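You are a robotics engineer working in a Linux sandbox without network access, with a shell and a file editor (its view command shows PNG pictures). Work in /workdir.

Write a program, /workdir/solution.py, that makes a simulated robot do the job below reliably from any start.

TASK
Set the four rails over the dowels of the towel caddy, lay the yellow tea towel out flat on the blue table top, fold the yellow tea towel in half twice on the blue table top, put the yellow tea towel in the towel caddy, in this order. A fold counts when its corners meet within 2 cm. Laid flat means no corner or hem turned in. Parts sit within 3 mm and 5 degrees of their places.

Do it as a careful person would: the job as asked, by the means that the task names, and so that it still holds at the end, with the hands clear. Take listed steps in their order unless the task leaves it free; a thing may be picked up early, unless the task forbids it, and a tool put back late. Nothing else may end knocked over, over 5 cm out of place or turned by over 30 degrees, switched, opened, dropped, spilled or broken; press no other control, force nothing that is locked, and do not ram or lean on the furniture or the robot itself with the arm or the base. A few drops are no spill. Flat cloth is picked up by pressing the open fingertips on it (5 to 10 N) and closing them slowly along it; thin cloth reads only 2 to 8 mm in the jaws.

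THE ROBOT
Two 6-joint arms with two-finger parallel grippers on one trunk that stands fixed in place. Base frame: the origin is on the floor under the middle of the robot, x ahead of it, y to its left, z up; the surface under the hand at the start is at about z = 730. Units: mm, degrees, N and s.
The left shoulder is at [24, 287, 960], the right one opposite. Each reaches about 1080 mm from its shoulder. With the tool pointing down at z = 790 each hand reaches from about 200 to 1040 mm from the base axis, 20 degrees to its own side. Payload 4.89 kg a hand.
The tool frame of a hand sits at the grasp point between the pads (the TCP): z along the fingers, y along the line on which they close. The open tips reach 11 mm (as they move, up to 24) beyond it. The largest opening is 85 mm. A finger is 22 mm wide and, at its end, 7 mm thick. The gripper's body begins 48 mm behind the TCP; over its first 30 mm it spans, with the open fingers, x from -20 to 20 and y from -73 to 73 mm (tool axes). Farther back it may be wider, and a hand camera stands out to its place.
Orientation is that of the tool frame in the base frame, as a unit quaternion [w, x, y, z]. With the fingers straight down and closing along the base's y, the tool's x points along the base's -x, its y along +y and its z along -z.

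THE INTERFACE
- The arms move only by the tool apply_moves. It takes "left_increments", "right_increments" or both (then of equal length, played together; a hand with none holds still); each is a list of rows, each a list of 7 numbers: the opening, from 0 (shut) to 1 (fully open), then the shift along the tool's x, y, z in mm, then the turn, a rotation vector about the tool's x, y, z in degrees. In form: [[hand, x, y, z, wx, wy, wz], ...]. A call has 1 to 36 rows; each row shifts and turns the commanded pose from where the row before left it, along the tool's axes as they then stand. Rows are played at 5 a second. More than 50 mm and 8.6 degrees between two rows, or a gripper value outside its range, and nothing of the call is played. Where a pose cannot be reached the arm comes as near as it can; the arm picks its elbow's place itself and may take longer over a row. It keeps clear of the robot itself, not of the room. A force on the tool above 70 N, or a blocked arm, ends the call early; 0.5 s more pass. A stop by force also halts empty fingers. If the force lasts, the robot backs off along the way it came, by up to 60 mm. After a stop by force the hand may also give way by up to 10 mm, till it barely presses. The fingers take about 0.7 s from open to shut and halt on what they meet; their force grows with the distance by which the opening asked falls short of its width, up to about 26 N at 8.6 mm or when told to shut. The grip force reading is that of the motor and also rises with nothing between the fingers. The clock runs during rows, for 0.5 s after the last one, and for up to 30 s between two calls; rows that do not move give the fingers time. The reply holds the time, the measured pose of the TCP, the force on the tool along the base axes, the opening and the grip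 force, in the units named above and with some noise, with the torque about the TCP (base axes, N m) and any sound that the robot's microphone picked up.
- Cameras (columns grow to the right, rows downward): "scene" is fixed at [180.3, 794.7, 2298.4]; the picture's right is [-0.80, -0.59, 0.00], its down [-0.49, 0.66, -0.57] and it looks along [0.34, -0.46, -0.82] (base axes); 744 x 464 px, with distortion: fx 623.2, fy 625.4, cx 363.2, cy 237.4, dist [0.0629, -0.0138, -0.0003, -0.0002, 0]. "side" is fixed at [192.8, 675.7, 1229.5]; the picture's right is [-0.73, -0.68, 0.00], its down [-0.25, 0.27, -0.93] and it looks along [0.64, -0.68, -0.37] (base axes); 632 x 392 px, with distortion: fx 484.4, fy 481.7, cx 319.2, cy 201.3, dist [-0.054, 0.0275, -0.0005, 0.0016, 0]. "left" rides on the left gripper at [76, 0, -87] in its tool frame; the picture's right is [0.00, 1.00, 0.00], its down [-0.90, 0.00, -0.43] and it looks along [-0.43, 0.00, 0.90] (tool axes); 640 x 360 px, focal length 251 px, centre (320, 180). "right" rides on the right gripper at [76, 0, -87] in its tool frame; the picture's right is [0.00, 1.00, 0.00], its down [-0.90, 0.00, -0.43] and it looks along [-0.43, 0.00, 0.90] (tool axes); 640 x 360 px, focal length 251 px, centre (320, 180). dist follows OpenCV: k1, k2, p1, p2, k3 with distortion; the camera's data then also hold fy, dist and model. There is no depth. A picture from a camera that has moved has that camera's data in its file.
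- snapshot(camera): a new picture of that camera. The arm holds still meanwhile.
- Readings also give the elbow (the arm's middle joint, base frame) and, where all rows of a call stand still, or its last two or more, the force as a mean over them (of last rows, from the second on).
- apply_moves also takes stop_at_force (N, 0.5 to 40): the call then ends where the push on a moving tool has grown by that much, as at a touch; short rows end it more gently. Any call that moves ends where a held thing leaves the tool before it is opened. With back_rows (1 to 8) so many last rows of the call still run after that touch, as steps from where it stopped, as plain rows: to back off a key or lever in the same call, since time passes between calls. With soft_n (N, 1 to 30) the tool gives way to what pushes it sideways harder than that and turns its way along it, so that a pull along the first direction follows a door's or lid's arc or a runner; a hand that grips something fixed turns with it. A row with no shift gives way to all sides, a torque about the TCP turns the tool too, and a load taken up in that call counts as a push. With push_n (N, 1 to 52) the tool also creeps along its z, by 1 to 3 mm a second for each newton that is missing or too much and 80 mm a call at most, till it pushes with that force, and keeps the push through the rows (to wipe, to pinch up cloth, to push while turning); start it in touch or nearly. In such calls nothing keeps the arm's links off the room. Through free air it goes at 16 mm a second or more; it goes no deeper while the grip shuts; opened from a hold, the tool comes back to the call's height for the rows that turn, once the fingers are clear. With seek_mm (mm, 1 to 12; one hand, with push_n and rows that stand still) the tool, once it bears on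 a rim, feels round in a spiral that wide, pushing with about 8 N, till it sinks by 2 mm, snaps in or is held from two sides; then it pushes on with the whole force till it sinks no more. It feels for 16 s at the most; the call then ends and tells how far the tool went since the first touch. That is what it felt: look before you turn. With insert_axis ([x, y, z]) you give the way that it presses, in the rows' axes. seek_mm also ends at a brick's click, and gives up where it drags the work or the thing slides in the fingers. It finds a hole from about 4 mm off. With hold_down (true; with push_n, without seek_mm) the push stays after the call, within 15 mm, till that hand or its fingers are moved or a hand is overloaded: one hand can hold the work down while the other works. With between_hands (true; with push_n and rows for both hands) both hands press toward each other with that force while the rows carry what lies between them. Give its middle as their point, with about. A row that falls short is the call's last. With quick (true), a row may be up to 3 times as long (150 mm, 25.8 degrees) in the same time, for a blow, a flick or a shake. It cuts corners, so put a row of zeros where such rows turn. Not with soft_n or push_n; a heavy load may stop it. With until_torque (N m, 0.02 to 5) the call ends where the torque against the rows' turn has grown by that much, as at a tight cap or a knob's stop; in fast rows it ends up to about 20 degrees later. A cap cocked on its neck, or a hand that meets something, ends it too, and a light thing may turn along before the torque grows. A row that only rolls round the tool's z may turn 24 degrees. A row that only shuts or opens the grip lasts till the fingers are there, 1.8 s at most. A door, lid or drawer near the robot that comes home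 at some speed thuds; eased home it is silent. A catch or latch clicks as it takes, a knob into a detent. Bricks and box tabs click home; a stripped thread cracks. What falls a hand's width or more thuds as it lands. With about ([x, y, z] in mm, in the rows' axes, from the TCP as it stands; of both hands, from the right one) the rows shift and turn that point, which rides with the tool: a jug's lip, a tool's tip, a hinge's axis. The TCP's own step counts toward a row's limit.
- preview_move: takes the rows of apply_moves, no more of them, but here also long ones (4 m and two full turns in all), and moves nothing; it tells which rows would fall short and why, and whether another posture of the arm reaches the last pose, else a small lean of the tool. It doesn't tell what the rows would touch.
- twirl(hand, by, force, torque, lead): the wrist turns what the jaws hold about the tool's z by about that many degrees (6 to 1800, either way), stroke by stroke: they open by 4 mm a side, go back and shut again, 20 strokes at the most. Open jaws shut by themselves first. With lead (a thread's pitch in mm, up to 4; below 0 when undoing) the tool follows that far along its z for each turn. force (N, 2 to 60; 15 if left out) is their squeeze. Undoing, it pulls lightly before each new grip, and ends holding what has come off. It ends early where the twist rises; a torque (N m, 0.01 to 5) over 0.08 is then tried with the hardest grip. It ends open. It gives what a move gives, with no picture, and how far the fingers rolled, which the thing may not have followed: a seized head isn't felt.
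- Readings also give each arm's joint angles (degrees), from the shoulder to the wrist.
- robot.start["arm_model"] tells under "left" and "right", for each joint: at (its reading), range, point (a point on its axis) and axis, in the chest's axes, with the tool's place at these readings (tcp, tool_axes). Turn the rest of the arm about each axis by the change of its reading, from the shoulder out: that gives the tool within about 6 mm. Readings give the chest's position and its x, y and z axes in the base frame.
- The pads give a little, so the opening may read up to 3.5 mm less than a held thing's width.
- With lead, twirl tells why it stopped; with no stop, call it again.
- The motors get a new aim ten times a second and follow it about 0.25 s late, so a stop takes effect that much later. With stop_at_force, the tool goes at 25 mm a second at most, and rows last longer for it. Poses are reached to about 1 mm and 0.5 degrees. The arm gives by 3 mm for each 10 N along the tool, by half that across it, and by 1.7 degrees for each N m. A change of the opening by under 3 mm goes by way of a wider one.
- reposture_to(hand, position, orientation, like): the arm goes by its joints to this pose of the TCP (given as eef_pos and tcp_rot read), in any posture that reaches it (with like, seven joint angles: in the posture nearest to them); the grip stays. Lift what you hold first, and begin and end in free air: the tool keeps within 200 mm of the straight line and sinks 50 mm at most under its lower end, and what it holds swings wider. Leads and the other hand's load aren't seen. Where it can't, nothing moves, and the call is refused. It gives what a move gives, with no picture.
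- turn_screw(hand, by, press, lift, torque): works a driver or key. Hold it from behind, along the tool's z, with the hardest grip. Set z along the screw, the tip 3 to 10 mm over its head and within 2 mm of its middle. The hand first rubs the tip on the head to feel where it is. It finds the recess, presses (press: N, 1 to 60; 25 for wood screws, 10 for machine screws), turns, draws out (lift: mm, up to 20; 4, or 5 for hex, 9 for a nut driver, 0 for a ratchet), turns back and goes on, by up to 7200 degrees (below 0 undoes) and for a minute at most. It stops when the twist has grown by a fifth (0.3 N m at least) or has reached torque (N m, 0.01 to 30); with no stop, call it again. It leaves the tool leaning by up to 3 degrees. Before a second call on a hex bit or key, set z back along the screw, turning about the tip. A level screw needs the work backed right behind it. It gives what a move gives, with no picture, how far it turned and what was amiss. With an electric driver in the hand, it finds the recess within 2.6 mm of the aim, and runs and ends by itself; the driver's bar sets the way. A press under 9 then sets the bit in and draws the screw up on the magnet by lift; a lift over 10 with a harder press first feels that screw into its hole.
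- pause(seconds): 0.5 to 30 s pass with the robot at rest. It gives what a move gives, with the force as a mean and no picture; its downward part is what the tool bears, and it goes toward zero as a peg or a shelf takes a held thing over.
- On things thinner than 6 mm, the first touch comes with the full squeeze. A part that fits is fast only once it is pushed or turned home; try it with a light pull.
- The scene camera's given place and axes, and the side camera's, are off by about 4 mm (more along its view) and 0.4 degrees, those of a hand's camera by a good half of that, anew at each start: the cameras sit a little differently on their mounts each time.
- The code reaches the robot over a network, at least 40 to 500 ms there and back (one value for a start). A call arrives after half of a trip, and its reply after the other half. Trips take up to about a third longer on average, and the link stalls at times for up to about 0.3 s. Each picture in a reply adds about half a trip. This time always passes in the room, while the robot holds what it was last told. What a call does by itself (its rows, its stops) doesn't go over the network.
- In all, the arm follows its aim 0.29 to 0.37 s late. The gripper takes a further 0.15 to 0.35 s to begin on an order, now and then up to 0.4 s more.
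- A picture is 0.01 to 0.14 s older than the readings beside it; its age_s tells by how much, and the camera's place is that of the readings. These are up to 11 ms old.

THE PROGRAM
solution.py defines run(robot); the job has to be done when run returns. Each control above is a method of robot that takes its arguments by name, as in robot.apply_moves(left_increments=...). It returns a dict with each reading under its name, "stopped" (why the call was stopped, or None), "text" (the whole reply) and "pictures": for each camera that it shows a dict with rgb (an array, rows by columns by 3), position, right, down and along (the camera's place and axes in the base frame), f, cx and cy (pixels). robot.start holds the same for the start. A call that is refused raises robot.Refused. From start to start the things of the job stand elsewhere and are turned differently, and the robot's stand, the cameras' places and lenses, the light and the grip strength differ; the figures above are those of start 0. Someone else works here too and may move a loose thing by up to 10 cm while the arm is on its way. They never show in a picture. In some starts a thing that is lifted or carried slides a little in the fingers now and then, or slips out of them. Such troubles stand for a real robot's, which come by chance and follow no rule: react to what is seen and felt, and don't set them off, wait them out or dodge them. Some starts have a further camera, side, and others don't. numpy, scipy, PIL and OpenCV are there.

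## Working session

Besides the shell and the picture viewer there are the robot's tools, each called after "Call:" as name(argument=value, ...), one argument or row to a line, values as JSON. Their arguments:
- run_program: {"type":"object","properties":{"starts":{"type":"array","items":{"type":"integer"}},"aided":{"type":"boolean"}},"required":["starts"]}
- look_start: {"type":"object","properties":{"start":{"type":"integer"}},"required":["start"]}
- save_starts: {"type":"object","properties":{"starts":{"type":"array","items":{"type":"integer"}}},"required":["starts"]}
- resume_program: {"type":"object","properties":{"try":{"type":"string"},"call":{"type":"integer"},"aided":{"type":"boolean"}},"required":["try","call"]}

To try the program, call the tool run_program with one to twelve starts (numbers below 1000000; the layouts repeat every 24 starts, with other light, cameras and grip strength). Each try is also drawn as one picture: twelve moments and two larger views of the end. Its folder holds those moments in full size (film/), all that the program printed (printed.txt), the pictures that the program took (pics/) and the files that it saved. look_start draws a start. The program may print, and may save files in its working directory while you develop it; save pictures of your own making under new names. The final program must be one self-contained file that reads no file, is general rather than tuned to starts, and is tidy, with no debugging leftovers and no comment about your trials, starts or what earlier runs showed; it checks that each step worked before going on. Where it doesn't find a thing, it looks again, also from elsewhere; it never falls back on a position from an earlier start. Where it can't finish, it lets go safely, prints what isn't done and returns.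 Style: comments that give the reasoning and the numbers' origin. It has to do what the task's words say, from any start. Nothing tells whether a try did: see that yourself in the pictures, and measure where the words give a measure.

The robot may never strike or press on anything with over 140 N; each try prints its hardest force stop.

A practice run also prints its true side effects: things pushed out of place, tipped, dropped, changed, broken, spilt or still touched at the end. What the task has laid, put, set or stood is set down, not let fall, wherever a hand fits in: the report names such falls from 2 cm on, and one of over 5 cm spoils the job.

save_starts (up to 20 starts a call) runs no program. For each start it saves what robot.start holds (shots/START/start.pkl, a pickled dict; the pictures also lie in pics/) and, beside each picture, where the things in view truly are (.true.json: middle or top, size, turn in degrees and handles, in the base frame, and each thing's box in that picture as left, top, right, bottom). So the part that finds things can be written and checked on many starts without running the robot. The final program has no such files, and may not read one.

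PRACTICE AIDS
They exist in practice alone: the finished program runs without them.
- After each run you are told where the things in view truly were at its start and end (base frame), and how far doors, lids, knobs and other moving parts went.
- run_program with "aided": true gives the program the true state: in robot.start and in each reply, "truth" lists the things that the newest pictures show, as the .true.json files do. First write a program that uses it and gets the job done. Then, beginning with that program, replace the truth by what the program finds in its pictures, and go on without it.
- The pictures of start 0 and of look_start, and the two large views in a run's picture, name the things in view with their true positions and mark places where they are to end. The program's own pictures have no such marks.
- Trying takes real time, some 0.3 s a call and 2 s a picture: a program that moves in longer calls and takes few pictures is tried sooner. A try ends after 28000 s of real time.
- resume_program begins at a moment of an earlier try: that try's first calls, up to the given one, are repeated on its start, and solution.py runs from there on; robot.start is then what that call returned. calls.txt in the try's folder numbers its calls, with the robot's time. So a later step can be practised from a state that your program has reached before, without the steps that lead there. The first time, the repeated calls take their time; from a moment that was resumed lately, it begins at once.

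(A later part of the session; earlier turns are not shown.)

View /tmp/sc0.jpg

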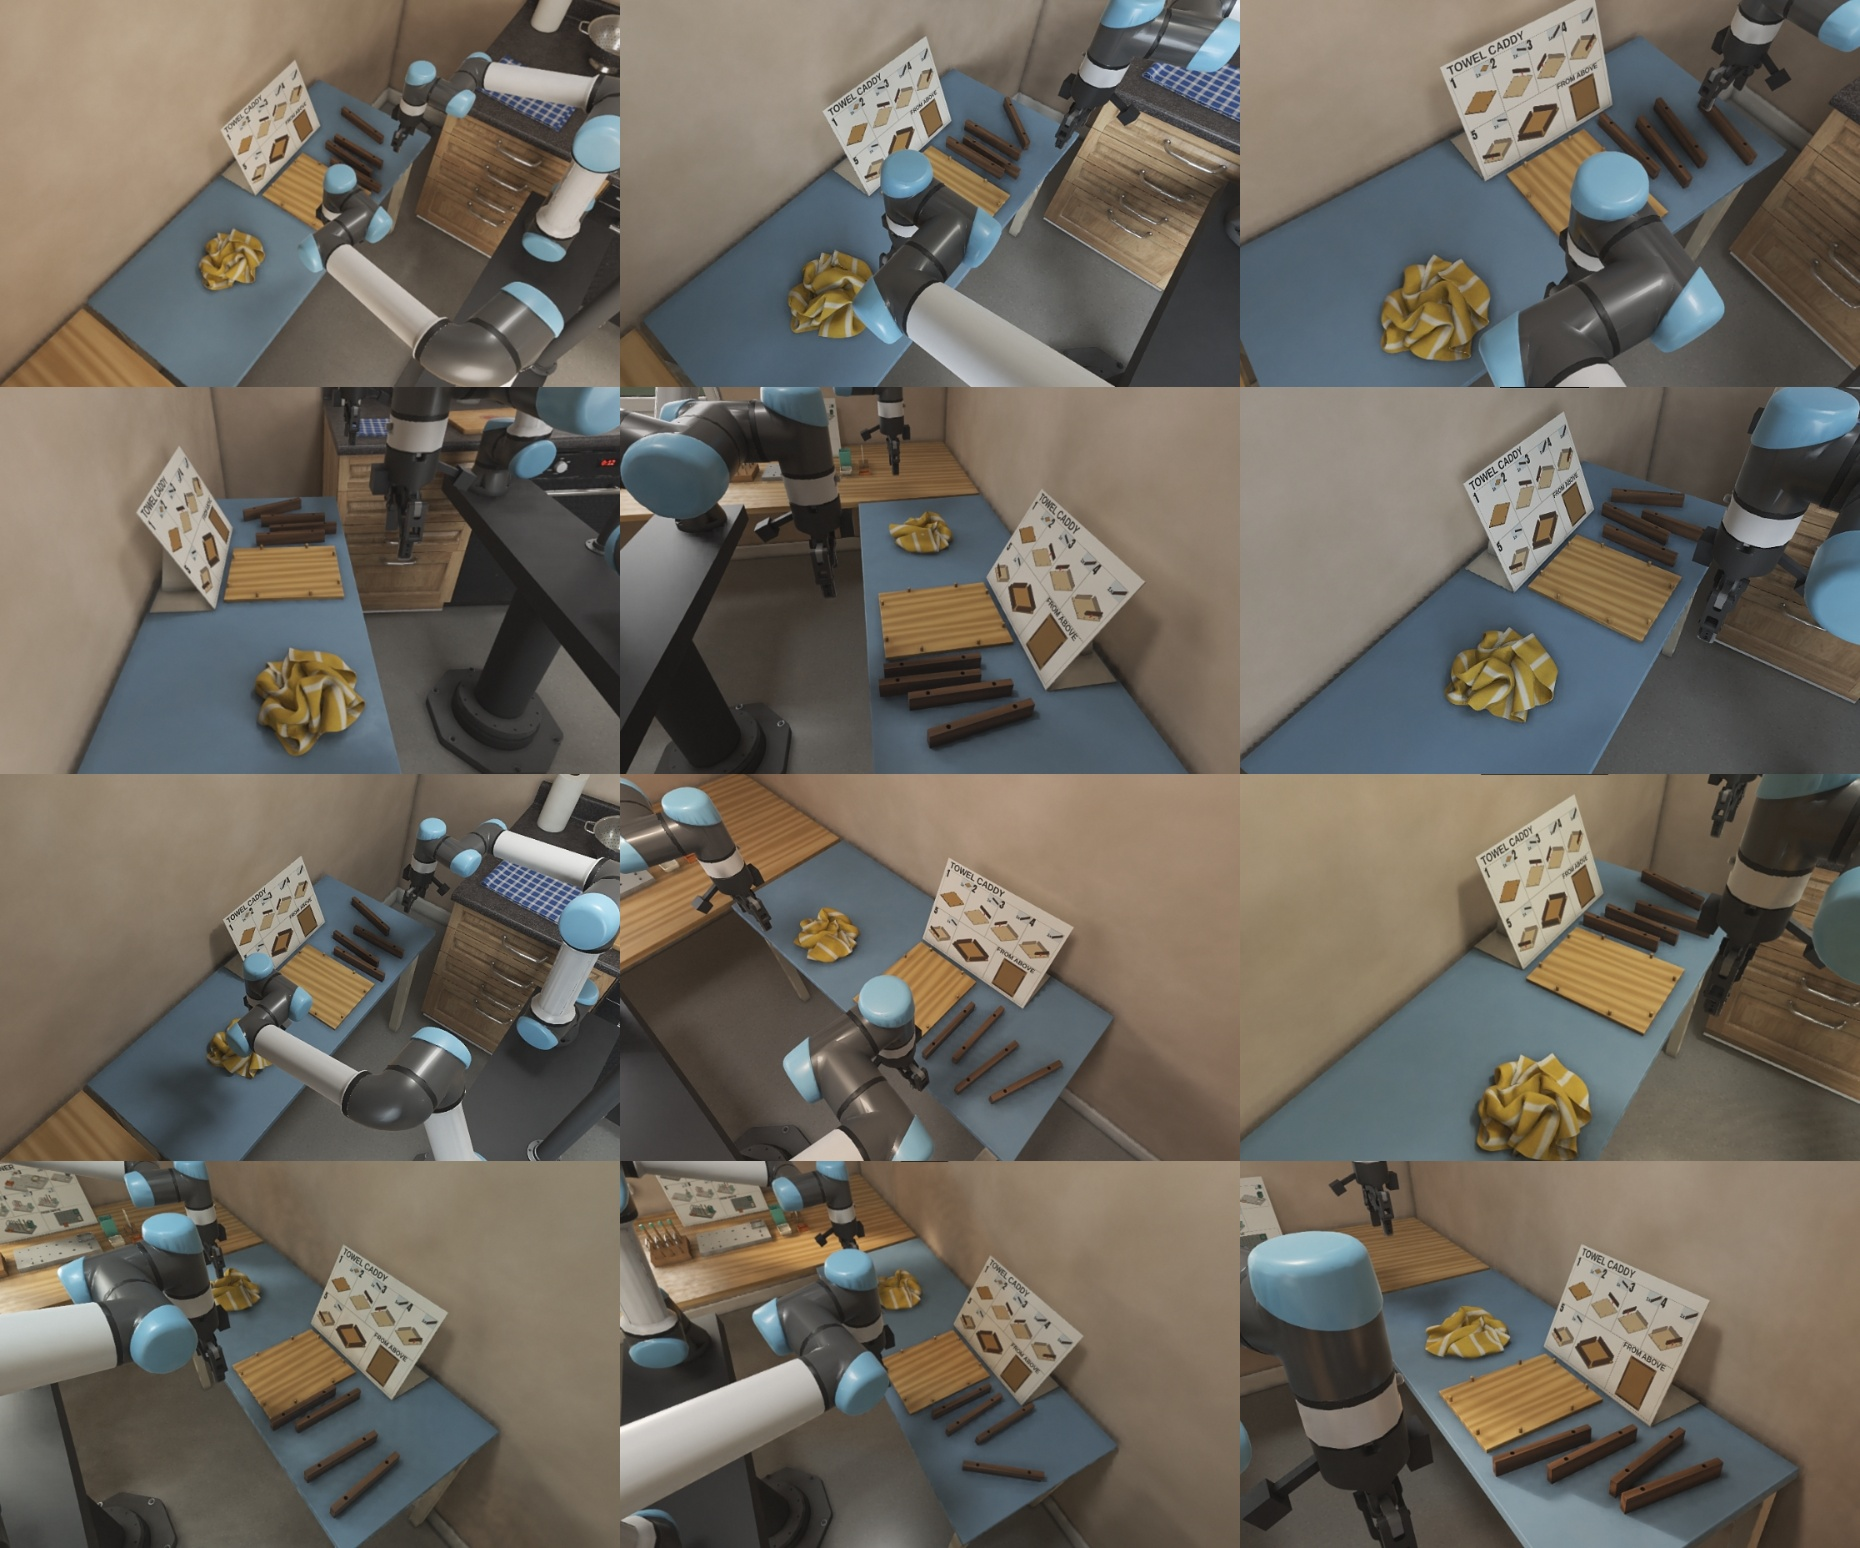

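```bash
mkdir -p /workdir/dev; cd /workdir; cat > dev/base0.py <<'E'
import time, pickle
import numpy as np, cv2
from scipy.spatial.transform import Rotation as Rot

DOWN = np.array([[-1.,0,0],[0,1,0],[0,0,-1]])
def Rz(a): return Rot.from_euler('z',a,degrees=True).as_matrix()
def Ry(a): return Rot.from_euler('y',a,degrees=True).as_matrix()
def Rx(a): return Rot.from_euler('x',a,degrees=True).as_matrix()
def qmat(q): return Rot.from_quat([q[1],q[2],q[3],q[0]]).as_matrix()

class Bot:
    def __init__(s, robot):
        s.r=robot; s.last=robot.start; s.truth=robot.start.get('truth')
        s.grip={h:(1.0 if s.last[h+'_grip_width']>80 else 0.0 if s.last[h+'_grip_width']<20 else s.last[h+'_grip_width']/85) for h in('left','right')}
        s.cmd={h:s.pose(h) for h in('left','right')}
        s.n=0
    def pose(s,h): return np.array(s.last[h+'_eef_pos']),qmat(s.last[h+'_tcp_rot'])
    def note(s,rep):
        s.last={**s.last,**rep}
        if rep.get('truth'): s.truth=rep['truth']
        return rep
    def rows(s,h,p,R,g,n):
        p0,R0=s.cmd[h]; rv=Rot.from_matrix(R0.T@R).as_rotvec(degrees=True)/n
        out=[]; Rc=R0
        for i in range(n):
            out.append([float(g),*map(float,Rc.T@(p-p0)/n),*map(float,rv)])
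            Rc=Rc@Rot.from_rotvec(rv,degrees=True).as_matrix()
        return out
    def move(s,goals,step=40,turn=8,nmin=1,**kw):
        n=nmin; G={}
        for h,(p,R,g) in goals.items():
            p=s.cmd[h][0] if p is None else np.array(p,float); R=s.cmd[h][1] if R is None else R; g=s.grip[h] if g is None else g
            G[h]=(p,R,g)
            n=max(n,int(np.ceil(np.linalg.norm(p-s.cmd[h][0])/step)),int(np.ceil(np.degrees(Rot.from_matrix(s.cmd[h][1].T@R).magnitude())/turn)))
        rows={h:s.rows(h,*G[h],n) for h in G}
        for i in range(0,n,36):
            t=time.time()
            rep=s.note(s.r.apply_moves(**{h+'_increments':rows[h][i:i+36] for h in G},**kw))
            if rep['stopped']: break
        for h in G:
            s.grip[h]=G[h][2]
            s.cmd[h]=s.pose(h) if rep['stopped'] or 'push_n' in kw else G[h][:2]
            print('move',h,np.round(G[h][0],1),'->',rep[h+'_eef_pos'],'F',rep[h+'_contact_force'],'w',rep[h+'_grip_width'],'t',rep['time'],rep['stopped'],list(rep.get('pictures',{})))
        return rep
    def go(s,h,p=None,R=None,g=None,**kw): return s.move({h:(p,R,g)},**kw)
    def snap(s,c):
        rep=s.note(s.r.snapshot(camera=c)); return rep['pictures'][c]
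    def thing(s,name): return [t for t in (s.truth['things'] if isinstance(s.truth,dict) else s.truth) if t['name']==name]
E
cat > dev/ex1.py <<'E'
def run(robot):
    b=Bot(robot)
    print(b.truth)
    print([m for m in dir(robot) if not m.startswith('_')])
    r=b.go('right',[720,-125,900],DOWN); print(r['text']); print(r.keys())
    b.snap('right'); print(b.last['text'])
    b.go('right',[860,-125,950],Ry(-30)@DOWN); b.snap('right')
    b.go('right',[720,-125,830],DOWN); b.snap('right')
    b.go('right',[760,-330,880],DOWN); b.snap('right')
    b.go('right',[760,-330,880],Ry(25)@DOWN); b.snap('right')
    b.go('left',[800,268,900],Ry(25)@DOWN); b.snap('left')
    b.go('left',[858,268,900],DOWN,0.7)
    b.go('left',[858,268,745],DOWN,0.7,stop_at_force=8)
    b.go('left',g=0,nmin=6)
    b.go('left',[800,268,1200],DOWN,0)
    b.snap('side');b.snap('scene');print(b.thing('yellow tea towel'))
    b.go('right',[750,-200,1000],Rx(70)@Rz(-90)@DOWN); b.snap('right');print(b.thing('yellow tea towel'))
    print(b.last['text'])
E
cat dev/base0.py dev/ex1.py > solution.py
```

```text
(no output)
```

Call:
run_program(
  starts=[0],
  aided=true,
)

```text
start 0: the program ran to its end; ended at 39 s after 20 calls; force stops 0; side effects: tc towel is still touched; picture: runs/003_start0/film.png
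truly, at the start (base frame, mm): caddy rail middle [716.0, -274.0, 750.0], turned -1.0 degrees; caddy rail middle [779.0, -322.0, 750.0], turned -6.0 degrees; caddy rail middle [769.0, -376.0, 750.0], turned -2.0 degrees; caddy rail middle [830.0, -499.0, 750.0], turned -11.0 degrees; yellow tea towel middle [858.0, 268.0, 754.0], its own corners [[905.0, 352.0, 733.0], [953.0, 243.0, 733.0], [889.0, 237.0, 793.0], [831.0, 342.0, 754.0]], 21% lying open; blue table top top [860.0, 10.0, 730.0], turned -90.0 degrees; towel caddy top [785.0, -125.0, 742.0], turned -90.0 degrees; towel caddy middle [785.0, -125.0, 743.0], turned -90.0 degrees
truly, at the end (base frame, mm): caddy rail middle [716.0, -274.0, 750.0], turned -1.0 degrees; caddy rail middle [779.0, -322.0, 750.0], turned -6.0 degrees; caddy rail middle [769.0, -376.0, 750.0], turned -2.0 degrees; caddy rail middle [830.0, -499.0, 750.0], turned -11.0 degrees; yellow tea towel middle [794.0, 264.0, 1118.0], its own corners [[746.0, 275.0, 984.0], [838.0, 251.0, 1016.0], [804.0, 275.0, 968.0], [739.0, 307.0, 1100.0]], 11% lying open; blue table top top [860.0, 10.0, 730.0], turned -90.0 degrees; towel caddy top [785.0, -125.0, 742.0], turned -90.0 degrees; towel caddy middle [785.0, -125.0, 743.0], turned -90.0 degrees; caddy leaflet middle [1049.0, -196.0, 870.0], turned -89.0 degrees
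ip_force: 0.1
right_joint angles: [13.5, 36.6, 0.0, 77.2, 113.6, 90.1, 13.5]
right_elbow: [307.3, -356.2, 1299.8]
right joints allow a turn about the tool's z of: [160.0, -180.0]
chest position: [-0.0, -0.0, 960.1]
chest axes: [[1.0, 0.0001, 0.0], [-0.0001, 1.0, -0.0001], [0.0, 0.0001, 1.0]]
dict_keys(['stopped', 'text', 'time', 'left_eef_pos', 'left_tcp_rot', 'left_contact_force', 'left_torque', 'left_grip_width', 'left_grip_force', 'left_joint angles', 'left_elbow', 'right_eef_pos', 'right_tcp_rot', 'right_contact_force', 'right_torque', 'right_grip_width', 'right_grip_force', 'right_joint angles', 'right_elbow', "right joints allow a turn about the tool's z of", 'chest position', 'chest axes', 'truth', 'pictures'])
taken
move right [ 860. -125.  950.] -> [858.6, -124.3, 951.4] F [-0.2, 0.9, -0.1] w 85.1 t 4.8 None []
move right [ 720. -125.  830.] -> [720.4, -125.0, 832.4] F [-0.7, -0.8, 1.2] w 85.1 t 7.4 None []
move right [ 760. -330.  880.] -> [761.6, -329.1, 880.3] F [0.5, -0.4, 0.6] w 85.1 t 10.4 None []
move right [ 760. -330.  880.] -> [760.9, -329.7, 880.5] F [0.1, 0.1, 0.7] w 85.1 t 12.8 None []
move left [800. 268. 900.] -> [798.0, 268.8, 897.8] F [0.2, -0.2, -0.3] w 85.5 t 16.0 None []
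move left [858. 268. 900.] -> [857.6, 268.3, 899.2] F [1.0, -0.3, 0.1] w 59.3 t 18.7 None []
move left [858. 268. 745.] -> [859.5, 267.5, 754.0] F [-0.4, 0.5, 3.6] w 59.6 t 26.1 stopped in row 4 (left hand): the force on the tool changed by as much as was asked; the commanded pose now lies on the row's line, as far along as the tool got []
move left [859.5 267.5 754. ] -> [860.0, 268.0, 759.6] F [0.3, 1.4, 11.3] w 6.8 t 30.3 None []
move left [ 800.  268. 1200.] -> [799.3, 266.4, 1199.4] F [0.4, -0.5, -0.2] w 4.5 t 33.7 None []
[{'name': 'yellow tea towel', 'centre': [794.0, 264.0, 1118.0], 'corners': [[775.0, 179.0, 1137.0], [911.0, 264.0, 1082.0], [792.0, 336.0, 1011.0], [708.0, 299.0, 1129.0]], 'top_z': 1217.0, 'own_corners': [[746.0, 275.0, 984.0], [839.0, 251.0, 1016.0], [804.0, 275.0, 968.0], [739.0, 307.0, 1100.0]], 'lies_open': 0.11}]
move right [ 750. -200. 1000.] -> [750.9, -200.1, 999.9] F [0.6, -0.3, -0.4] w 85.1 t 38.6 None []
[{'name': 'yellow tea towel', 'centre': [794.0, 264.0, 1118.0], 'corners': [[775.0, 179.0, 1137.0], [911.0, 264.0, 1082.0], [792.0, 336.0, 1011.0], [708.0, 299.0, 1129.0]], 'top_z': 1216.0, 'own_corners': [[746.0, 275.0, 984.0], [838.0, 251.0, 1016.0], [804.0, 275.0, 968.0], [739.0, 307.0, 1100.0]], 'lies_open': 0.11}]
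taken
```

```bash
ls -R /workdir | grep -v 000_ | head -120
```

```text
/workdir:
dev
pics
runs
shots
solution.py
start0

/workdir/dev:
base0.py
ex1.py

/workdir/pics:

/workdir/runs:
003_start0

/workdir/runs/003_start0:
calls.txt
film
film.png
pics
printed.txt
solution.py

/workdir/runs/003_start0/film:
00_0s.png
01_5s.png
02_5s.png
03_10s.png
04_16s.png
05_16s.png
06_26s.png
07_26s.png
08_34s.png
09_35s.png
10_35s.png
11_39s.png

/workdir/runs/003_start0/pics:
002_right.json
002_right.png
004_right.json
004_right.png
007_right.json
007_right.png
010_right.json
010_right.png
012_right.json
012_right.png
015_left.json
015_left.png
022_side.json
022_side.png
023_scene.json
023_scene.png
025_right.json
025_right.png

/workdir/shots:
0
1
10
11
12
13
14
15
16
17
18
19
2
20
21
22
23
3
4
5
6
7
8
9

/workdir/shots/0:
pics
start.pkl

/workdir/shots/0/pics:

/workdir/shots/1:
pics
start.pkl

/workdir/shots/1/pics:

/workdir/shots/10:
pics
start.pkl

/workdir/shots/10/pics:

/workdir/shots/11:
pics
start.pkl

/workdir/shots/11/pics:

/workdir/shots/12:
pics
start.pkl

/workdir/shots/12/pics:

/workdir/shots/13:
pics
start.pkl

/workdir/shots/13/pics:
```

```bash
cd /workdir; cat runs/003_start0/calls.txt; head -c 3000 runs/003_start0/printed.txt; cat > dev/mont.py <<'E'
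import sys,cv2,numpy as np
def mont(files,out,cols=2,scale=1.0):
    ims=[cv2.imread(f) if isinstance(f,str) else f for f in files]
    ims=[cv2.resize(i,None,fx=scale,fy=scale,interpolation=cv2.INTER_CUBIC if scale>1 else cv2.INTER_AREA) for i in ims]
    H=max(i.shape[0] for i in ims);W=max(i.shape[1] for i in ims)
    rows=(len(ims)+cols-1)//cols
    M=np.zeros((rows*H,cols*W,3),np.uint8)
    for k,i in enumerate(ims):
        M[k//cols*H:k//cols*H+i.shape[0],k%cols*W:k%cols*W+i.shape[1]]=i
        if isinstance(files[k],str): cv2.putText(M,files[k].split('/')[-1][:-4],(k%cols*W+3,k//cols*H+14),0,0.5,(0,255,0),1)
    cv2.imwrite(out,M,[cv2.IMWRITE_JPEG_QUALITY,90])
if __name__=='__main__':
    mont(sys.argv[3:],'/tmp/m.jpg',int(sys.argv[1]),float(sys.argv[2]))
E
python3 dev/mont.py 3 1 runs/003_start0/pics/*.png
```

```text
1 2.3 s apply_moves
2 2.7 s snapshot
3 4.8 s apply_moves
4 5.2 s snapshot
5 7.4 s apply_moves
6 7.9 s snapshot
7 10.4 s apply_moves
8 10.8 s snapshot
9 12.8 s apply_moves
10 13.2 s snapshot
11 16.0 s apply_moves
12 16.4 s snapshot
13 18.7 s apply_moves
14 26.1 s apply_moves
15 30.3 s apply_moves
16 33.7 s apply_moves
17 34.2 s snapshot
18 34.8 s snapshot
19 38.6 s apply_moves
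20 39.0 s snapshot
[{'name': 'caddy rail', 'centre': [716.0, -274.0, 750.0], 'size': [220.0, 16.0, 40.0], 'yaw': -1.0, 'tilt': 0, 'foot_top_z': [730.0, 770.0]}, {'name': 'caddy rail', 'centre': [779.0, -322.0, 750.0], 'size': [220.0, 16.0, 40.0], 'yaw': -6.0, 'tilt': 0, 'foot_top_z': [730.0, 770.0]}, {'name': 'caddy rail', 'centre': [769.0, -376.0, 750.0], 'size': [220.0, 16.0, 40.0], 'yaw': -2.0, 'tilt': 0, 'foot_top_z': [730.0, 770.0]}, {'name': 'caddy rail', 'centre': [830.0, -499.0, 750.0], 'size': [220.0, 16.0, 40.0], 'yaw': -11.0, 'tilt': 0, 'foot_top_z': [730.0, 770.0]}, {'name': 'yellow tea towel', 'centre': [858.0, 268.0, 754.0], 'corners': [[846.0, 154.0, 737.0], [965.0, 277.0, 731.0], [854.0, 392.0, 746.0], [746.0, 282.0, 743.0]], 'top_z': 797.0, 'own_corners': [[905.0, 352.0, 733.0], [953.0, 243.0, 733.0], [889.0, 237.0, 793.0], [831.0, 342.0, 754.0]], 'lies_open': 0.21}, {'name': 'blue table top', 'top': [860.0, 10.0, 730.0], 'size': [1260.0, 530.0], 'yaw': -90.0}, {'name': 'towel caddy', 'top': [785.0, -125.0, 742.0], 'size': [216.0, 284.0], 'yaw': -90.0}, {'name': 'towel caddy', 'centre': [785.0, -125.0, 743.0], 'size': [248.0, 316.0, 26.0], 'yaw': -90.0, 'tilt': 0, 'foot_top_z': [730.0, 756.0]}]
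['Refused', 'start']
move right [ 720. -125.  900.] -> [720.7, -124.4, 900.8] F [0.0, 0.1, 0.3] w 85.1 t 2.3 None []
time: 2.3
left_eef_pos: [539.6, 151.1, 1041.1]
left_tcp_rot: [0.0, 0.0, 1.0, 0.0]
left_contact_force: [-1.4, -0.2, -0.4]
left_torque: [0.02, -0.03, 0.01]
left_grip_width: 85.5
left_grip_force: 0.1
left_joint angles: [15.2, 7.3, 0.0, 97.2, 104.6, 90.0, 15.2]
left_elbow: [109.9, 400.1, 1383.1]
right_eef_pos: [720.7, -124.4, 900.8]
right_tcp_rot: [-0.001, 0.0, 1.0, -0.001]
right_contact_force: [0.0, 0.1, 0.3]
right_torque: [0.01, -0.02, 0.03]
right_grip_width: 85.1
right_grip_force: 0.1
right_joint angles: [13.5, 36.6, 0.0, 77.2, 113.6, 90.1, 13.5]
right_elbow: [307.3, -356.2, 1299.8]
right joints allow a turn about the tool's z of: [160.0, -180.0]
chest position: [-0.0, -0.0, 960.1]
chest axes: [[1.0, 0.0001, 0.0], [-0.0001, 1.0, -0.0001], [0.0, 0.0001, 1.0]]
dict_keys(['stopped', 'text', 'time', 'left_eef_pos', 'left_tcp_rot', 'left_contact_force', 'left_torque', 'left_grip_width', 'left_grip_force', 'left_joint angles', 'left_elbow', 'right_eef_pos', 'right_tcp_rot', 'right_contact_force', 'right_torque', 'right_grip_width', 'right_grip_force', 'right_joint angles', 'right_elbow', "right joints allow a turn about the tool's z of", 'chest position', 'chest axes', 'truth', 'pictures'])
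taken
move right [ 860. -125.  950.] -> [858.6, -124.3, 951.4] F [-0.2, 0.9, -0.1] w 85.1 t 4.8 None []
move right [ 720. -125.  830.] -> [720.4, -125.0, 832.4] F [-0.7, -0.8, 1.2] w 85.1 t 7.4 None []
move right [ 760. -330.  880.] -> [761.6, -329.1, 880.3] F [0.5, -0.4, 0.6] w 85.1 t 10.4 None []
move right [ 760. -330.  880.] -> [760.9, -329.7, 880.5] F [0.1, 0.1, 0.7] w 85.1 t 12.8 None []
move left [800. 268. 900.] -> [798.0, 268.8, 897.8] F [0.2, -0.2, -0.3]
```

View /tmp/m.jpg

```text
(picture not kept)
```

```bash
cd /workdir; cat > dev/cam.py <<'E'
import json,cv2,numpy as np
def load(f):
    p=json.load(open(f[:-4]+'.json')); p={k:(np.array(v) if isinstance(v,list) else v) for k,v in p.items()}
    p['rgb']=cv2.imread(f)[:,:,::-1].copy(); return p
def proj(p,X):
    d=np.asarray(X,float)-p['position']; z=d@p['along']
    x=d@p['right']/z;y=d@p['down']/z
    if 'dist' in p:
        k1,k2,p1,p2,k3=p['dist']; r=x*x+y*y; s=1+k1*r+k2*r*r+k3*r**3
        x,y=x*s+2*p1*x*y+p2*(r+2*x*x),y*s+p1*(r+2*y*y)+2*p2*x*y
    return np.stack([p['cx']+p['f']*x,p['cy']+p.get('fy',p['f'])*y],-1)
def ortho(p,x0,x1,y0,y1,z,res=1.0):
    xs=np.arange(x1,x0,-res);ys=np.arange(y1,y0,-res)
    X,Y=np.meshgrid(xs,ys,indexing='ij')
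    uv=proj(p,np.stack([X,Y,np.full_like(X,z)],-1)).astype(np.float32)
    return cv2.remap(p['rgb'],uv[...,0],uv[...,1],cv2.INTER_CUBIC)
def back(p,u,v,z):
    d=p['along']+p['right']*(u-p['cx'])/p['f']+p['down']*(v-p['cy'])/p['f']
    return p['position']+d*(z-p['position'][2])/d[2]
E
python3 - <<'E'
import sys;sys.path.insert(0,'dev')
from cam import *
p=load('runs/003_start0/pics/007_right.png'); print({k:v for k,v in p.items() if k!='rgb'})
a=ortho(p,615,765,-265,15,756,0.25)
p=load('runs/003_start0/pics/010_right.png')
b=ortho(p,640,790,-500,-220,770,0.25)
cv2.imwrite('/tmp/m.jpg',np.vstack([a,b])[:,:,::-1])
E
```

```text
{'position': array([ 644.4, -125.4,  919.3]), 'right': array([-3.0e-04,  1.0e+00,  2.8e-03]), 'down': array([ 9.020e-01, -9.000e-04,  4.318e-01]), 'along': array([ 0.4318,  0.0026, -0.902 ]), 'f': 250.8, 'cx': 320.0, 'cy': 180.0, 'age_s': 0.043}
```

View /tmp/m.jpg

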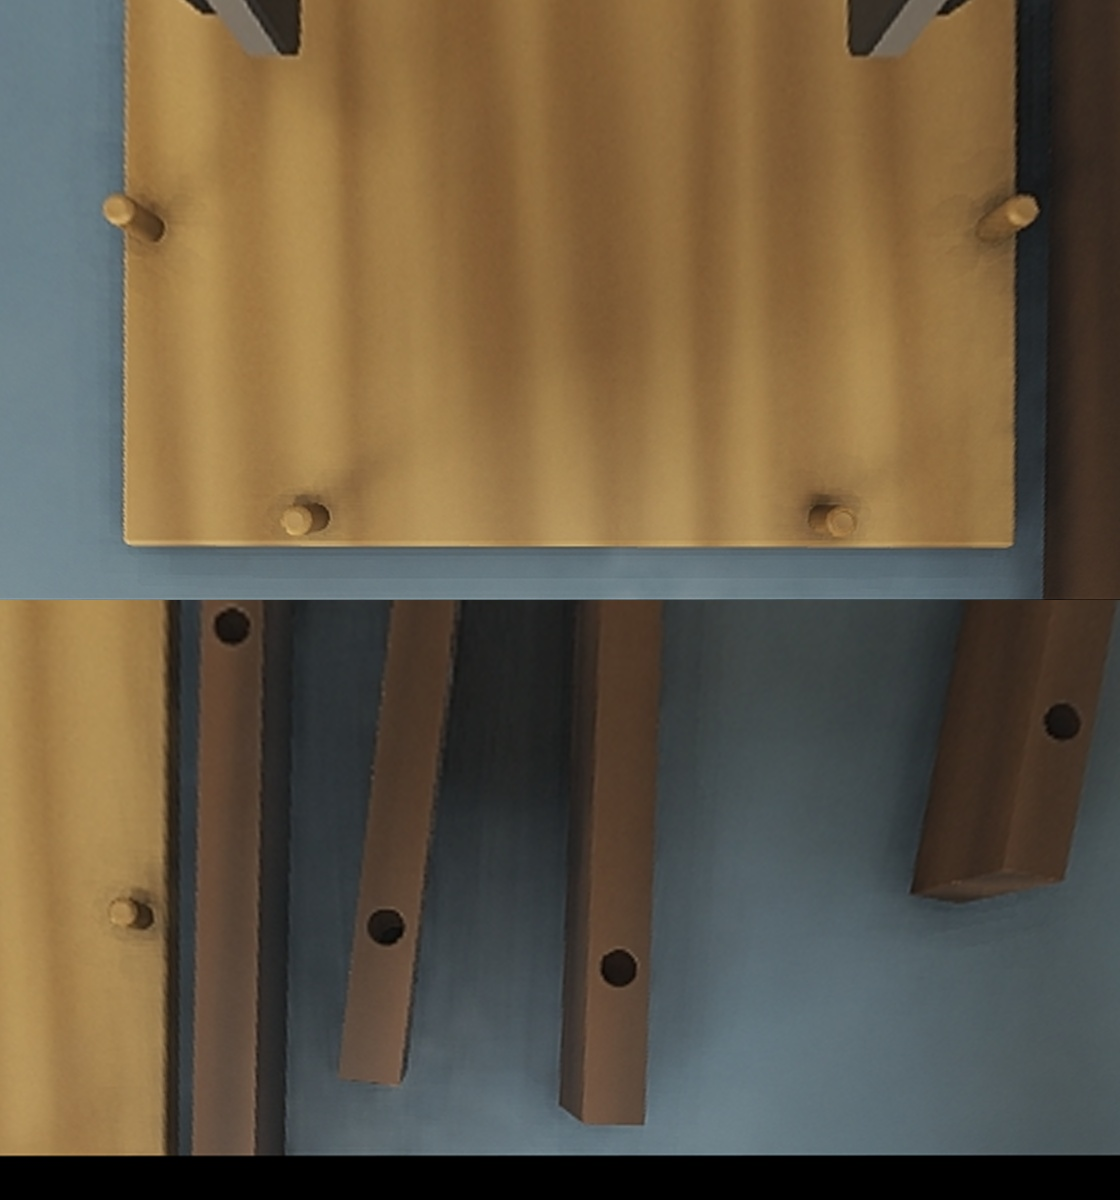

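```bash
cd /workdir; cat > dev/kin.py <<'E'
import numpy as np, pickle
from scipy.spatial.transform import Rotation as Rot
class Arm:
    def __init__(s,m,chest):
        s.at=np.array(m['at']);s.pt=np.array(m['point'])+chest;s.ax=np.array(m['axis']);s.rng=np.array(m['range'])
        s.tcp=np.array(m['tcp'])+chest;s.R=np.array(m['tool_axes']).T
    def fk(s,q):
        R=np.eye(3);t=np.zeros(3);P=[];A=[]
        for i in range(7):
            P.append(R@s.pt[i]+t);A.append(R@s.ax[i])
            Ri=Rot.from_rotvec(s.ax[i]*np.radians(q[i]-s.at[i])).as_matrix()
            t=t+R@(s.pt[i]-Ri@s.pt[i]);R=R@Ri
        return R@s.tcp+t,R@s.R,np.array(P),np.array(A)
    def ik(s,p,R,q):
        q=np.array(q,float)
        for it in range(60):
            p0,R0,P,A=s.fk(q)
            e=np.r_[p-p0,300*Rot.from_matrix(R@R0.T).as_rotvec()]
            n=np.linalg.norm(e)
            if n<0.3:break
            J=np.vstack([np.cross(A,p0-P).T,300*A.T])
            d=np.degrees(J.T@np.linalg.solve(J@J.T+100*np.eye(6),e*min(1,100/n)))
            q=np.clip(q+d,s.rng[:,0],s.rng[:,1])
        return q,n
def arms():
    S=pickle.load(open('/workdir/shots/0/start.pkl','rb'))
    return {h:Arm(S['arm_model'][h],np.array([0,0,960.])) for h in('left','right')}
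E
python3 - <<'E'
import sys;sys.path.insert(0,'dev')
from kin import *; from base0 import *
np.set_printoptions(precision=0,suppress=True)
A=arms()
def t(h,p,R,name=''):
    a=A[h];q=a.at
    p0,R0,_,_=a.fk(q);rv=Rot.from_matrix(R@R0.T).as_rotvec()
    for s in np.linspace(0.2,1,5): q,n=a.ik(p0+(np.array(p)-p0)*s,Rot.from_rotvec(rv*s).as_matrix()@R0,q)
    print(name,h,p,q,round(n,1))
for y in(-25,-65,-125):
  for tl in(0,20,30,40):
    t('right',[935,y,770],Rx(tl)@Rz(-90)@DOWN,f'far rail tilt {tl}')
for tl in (0,20,30): t('right',[785,91,770],Ry(-tl)@DOWN,'left rail')
t('right',[450,50,1000],Rz(60)@Ry(-90)@DOWN)
t('right',[450,50,1300],Rz(60)@Ry(-45)@DOWN)
t('right',[450,50,1300],DOWN)
t('left',[450,50,1300],DOWN)
t('left',[450,50,800],Rz(-60)@Ry(-90)@DOWN)
t('left',[800,350,1300],DOWN)
for tl in(30,45,60):
  for x in (850,900,930):t('right',[x,130,740],Rz(30)@Ry(-tl)@DOWN,tl)
E
```

```text
far rail tilt 0 right [935, -25, 770] [ 16.  96.   0.   2.  73.  90. 106.] 267.9
far rail tilt 20 right [935, -25, 770] [ 11.  89.   0.   2.  91.  70. 102.] 49.1
far rail tilt 30 right [935, -25, 770] [  9.  81.   0.  17. 104.  60. 100.] 0.0
far rail tilt 40 right [935, -25, 770] [  7.  79.   0.  25. 110.  50.  99.] 0.2
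far rail tilt 0 right [935, -65, 770] [ 14.  93.   0.   2.  78.  90. 104.] 178.2
far rail tilt 20 right [935, -65, 770] [  9.  79.   0.  18. 100.  70.  99.] 0.0
far rail tilt 30 right [935, -65, 770] [  6.  77.   0.  26. 106.  60.  97.] 0.2
far rail tilt 40 right [935, -65, 770] [  4.  76.   0.  31. 110.  50.  96.] 0.1
far rail tilt 0 right [935, -125, 770] [ 10.  83.   0.   8.  90.  90. 100.] 0.1
far rail tilt 20 right [935, -125, 770] [  5.  74.   0.  29. 104.  70.  95.] 0.1
far rail tilt 30 right [935, -125, 770] [  3.  73.   0.  34. 108.  60.  93.] 0.0
far rail tilt 40 right [935, -125, 770] [  0.  73.   0.  37. 110.  50.  90.] 0.0
left rail right [785, 91, 770] [ 26.  69.   0.  35. 105.  90.  26.] 0.0
left rail right [785, 91, 770] [ 29.  62.   0.  58. 137. 100.  28.] 0.0
left rail right [785, 91, 770] [ 30.  61.   0.  65. 152. 105.  27.] 0.0
 right [450, 50, 1000] [ 23.  40.   0. 129. 259.  53.  -0.] 0.0
 right [450, 50, 1300] [ 29.  -6.   0.  93. 127.  69. -23.] 0.2
 right [450, 50, 1300] [38. 21.  0. 41. 62. 90. 38.] 0.0
 left [450, 50, 1300] [29.  9.  0. 57. 66. 90. 29.] 0.1
 left [450, 50, 800] [  5.  76.   0. 125. 273.  35.  -0.] 104.3
 left [800, 350, 1300] [-159.    7.    0.    2.  -66.   79.  175.] 262.2
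30 right [850, 130, 740] [ 26.  72.   0.  48. 149.  88.  -3.] 0.0
30 right [900, 130, 740] [ 25.  80.   0.  30. 140.  87.  -4.] 0.2
30 right [930, 130, 740] [ 24.  89.   0.  10. 130.  87.  -5.] 0.3
45 right [850, 130, 740] [ 26.  73.   0.  56. 174.  87.  -3.] 0.0
45 right [900, 130, 740] [ 25.  79.   0.  43. 166.  86.  -4.] 0.1
45 right [930, 130, 740] [ 24.  83.   0.  32. 160.  86.  -4.] 0.3
60 right [850, 130, 740] [ 26.  77.   0.  58. 195.  86.  -2.] 0.0
60 right [900, 130, 740] [ 24.  83.   0.  44. 187.  85.  -3.] 0.1
60 right [930, 130, 740] [ 23.  87.   0.  34. 181.  84.  -3.] 0.0
```

```bash
cd /workdir; cat > dev/ex2.py <<'E'
def run(robot):
    b=Bot(robot)
    def tw(c='scene'):
        b.snap(c); t=b.thing('yellow tea towel')
        if not t: b.snap('left'); t=b.thing('yellow tea towel')
        t=t[0]; C=np.array(t['own_corners']); print('TOWEL',t['own_corners'],t['lies_open'],[round(np.linalg.norm(C[i]-C[i-1])) for i in range(4)]); return t,C
    T0=time.time()
    t=b.thing('yellow tea towel')[0]; c=np.array(t['centre'])
    b.go('left',[c[0],c[1],t['top_z']+40],DOWN,0.35)
    b.go('left',[c[0],c[1],770],DOWN,0.35,stop_at_force=8)
    b.go('left',g=0,nmin=4)
    b.go('left',[c[0],c[1],1150],DOWN,0)
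    H=np.array([450,50,1250.])
    RR=Rz(60)@Ry(-90)@DOWN; a=RR[:,2]
    b.move({'left':(H,DOWN,0),'right':(H-a*300+[0,0,-330],RR,1)})
    t,C=tw('right')
    for k in range(3):
        b.go('left',H+[0,0,120],quick=True,step=130);b.go('left',H,quick=True,step=130)
    t,C=tw('right')
    low=C[np.argmin(C[:,2])]; i=np.argmin(C[:,2])
    b.go('right',low-a*120+[0,0,18]); t,C=tw('right'); low=C[i]
    b.go('right',low+a*8+[0,0,18],step=25); b.snap('right')
    b.go('right',g=0,nmin=5); t,C=tw('right')
    b.go('left',g=1,nmin=4)
    RL=Rz(-60)@Ry(-90)@DOWN; a=RL[:,2]
    b.go('left',H+[0,300,0])
    b.move({'right':(H,Rz(60)@Ry(-30)@DOWN,0),'left':(H-a*350+[0,0,-400],RL,1)})
    t,C=tw('left')
    for k in (1,2,3):
        b.go('right',H,Rz(60-40*k)@Ry(-30)@DOWN); t,C=tw('left')
    print('real',time.time()-T0)
E
cat dev/base0.py dev/ex2.py > solution.py
```

```text
(no output)
```

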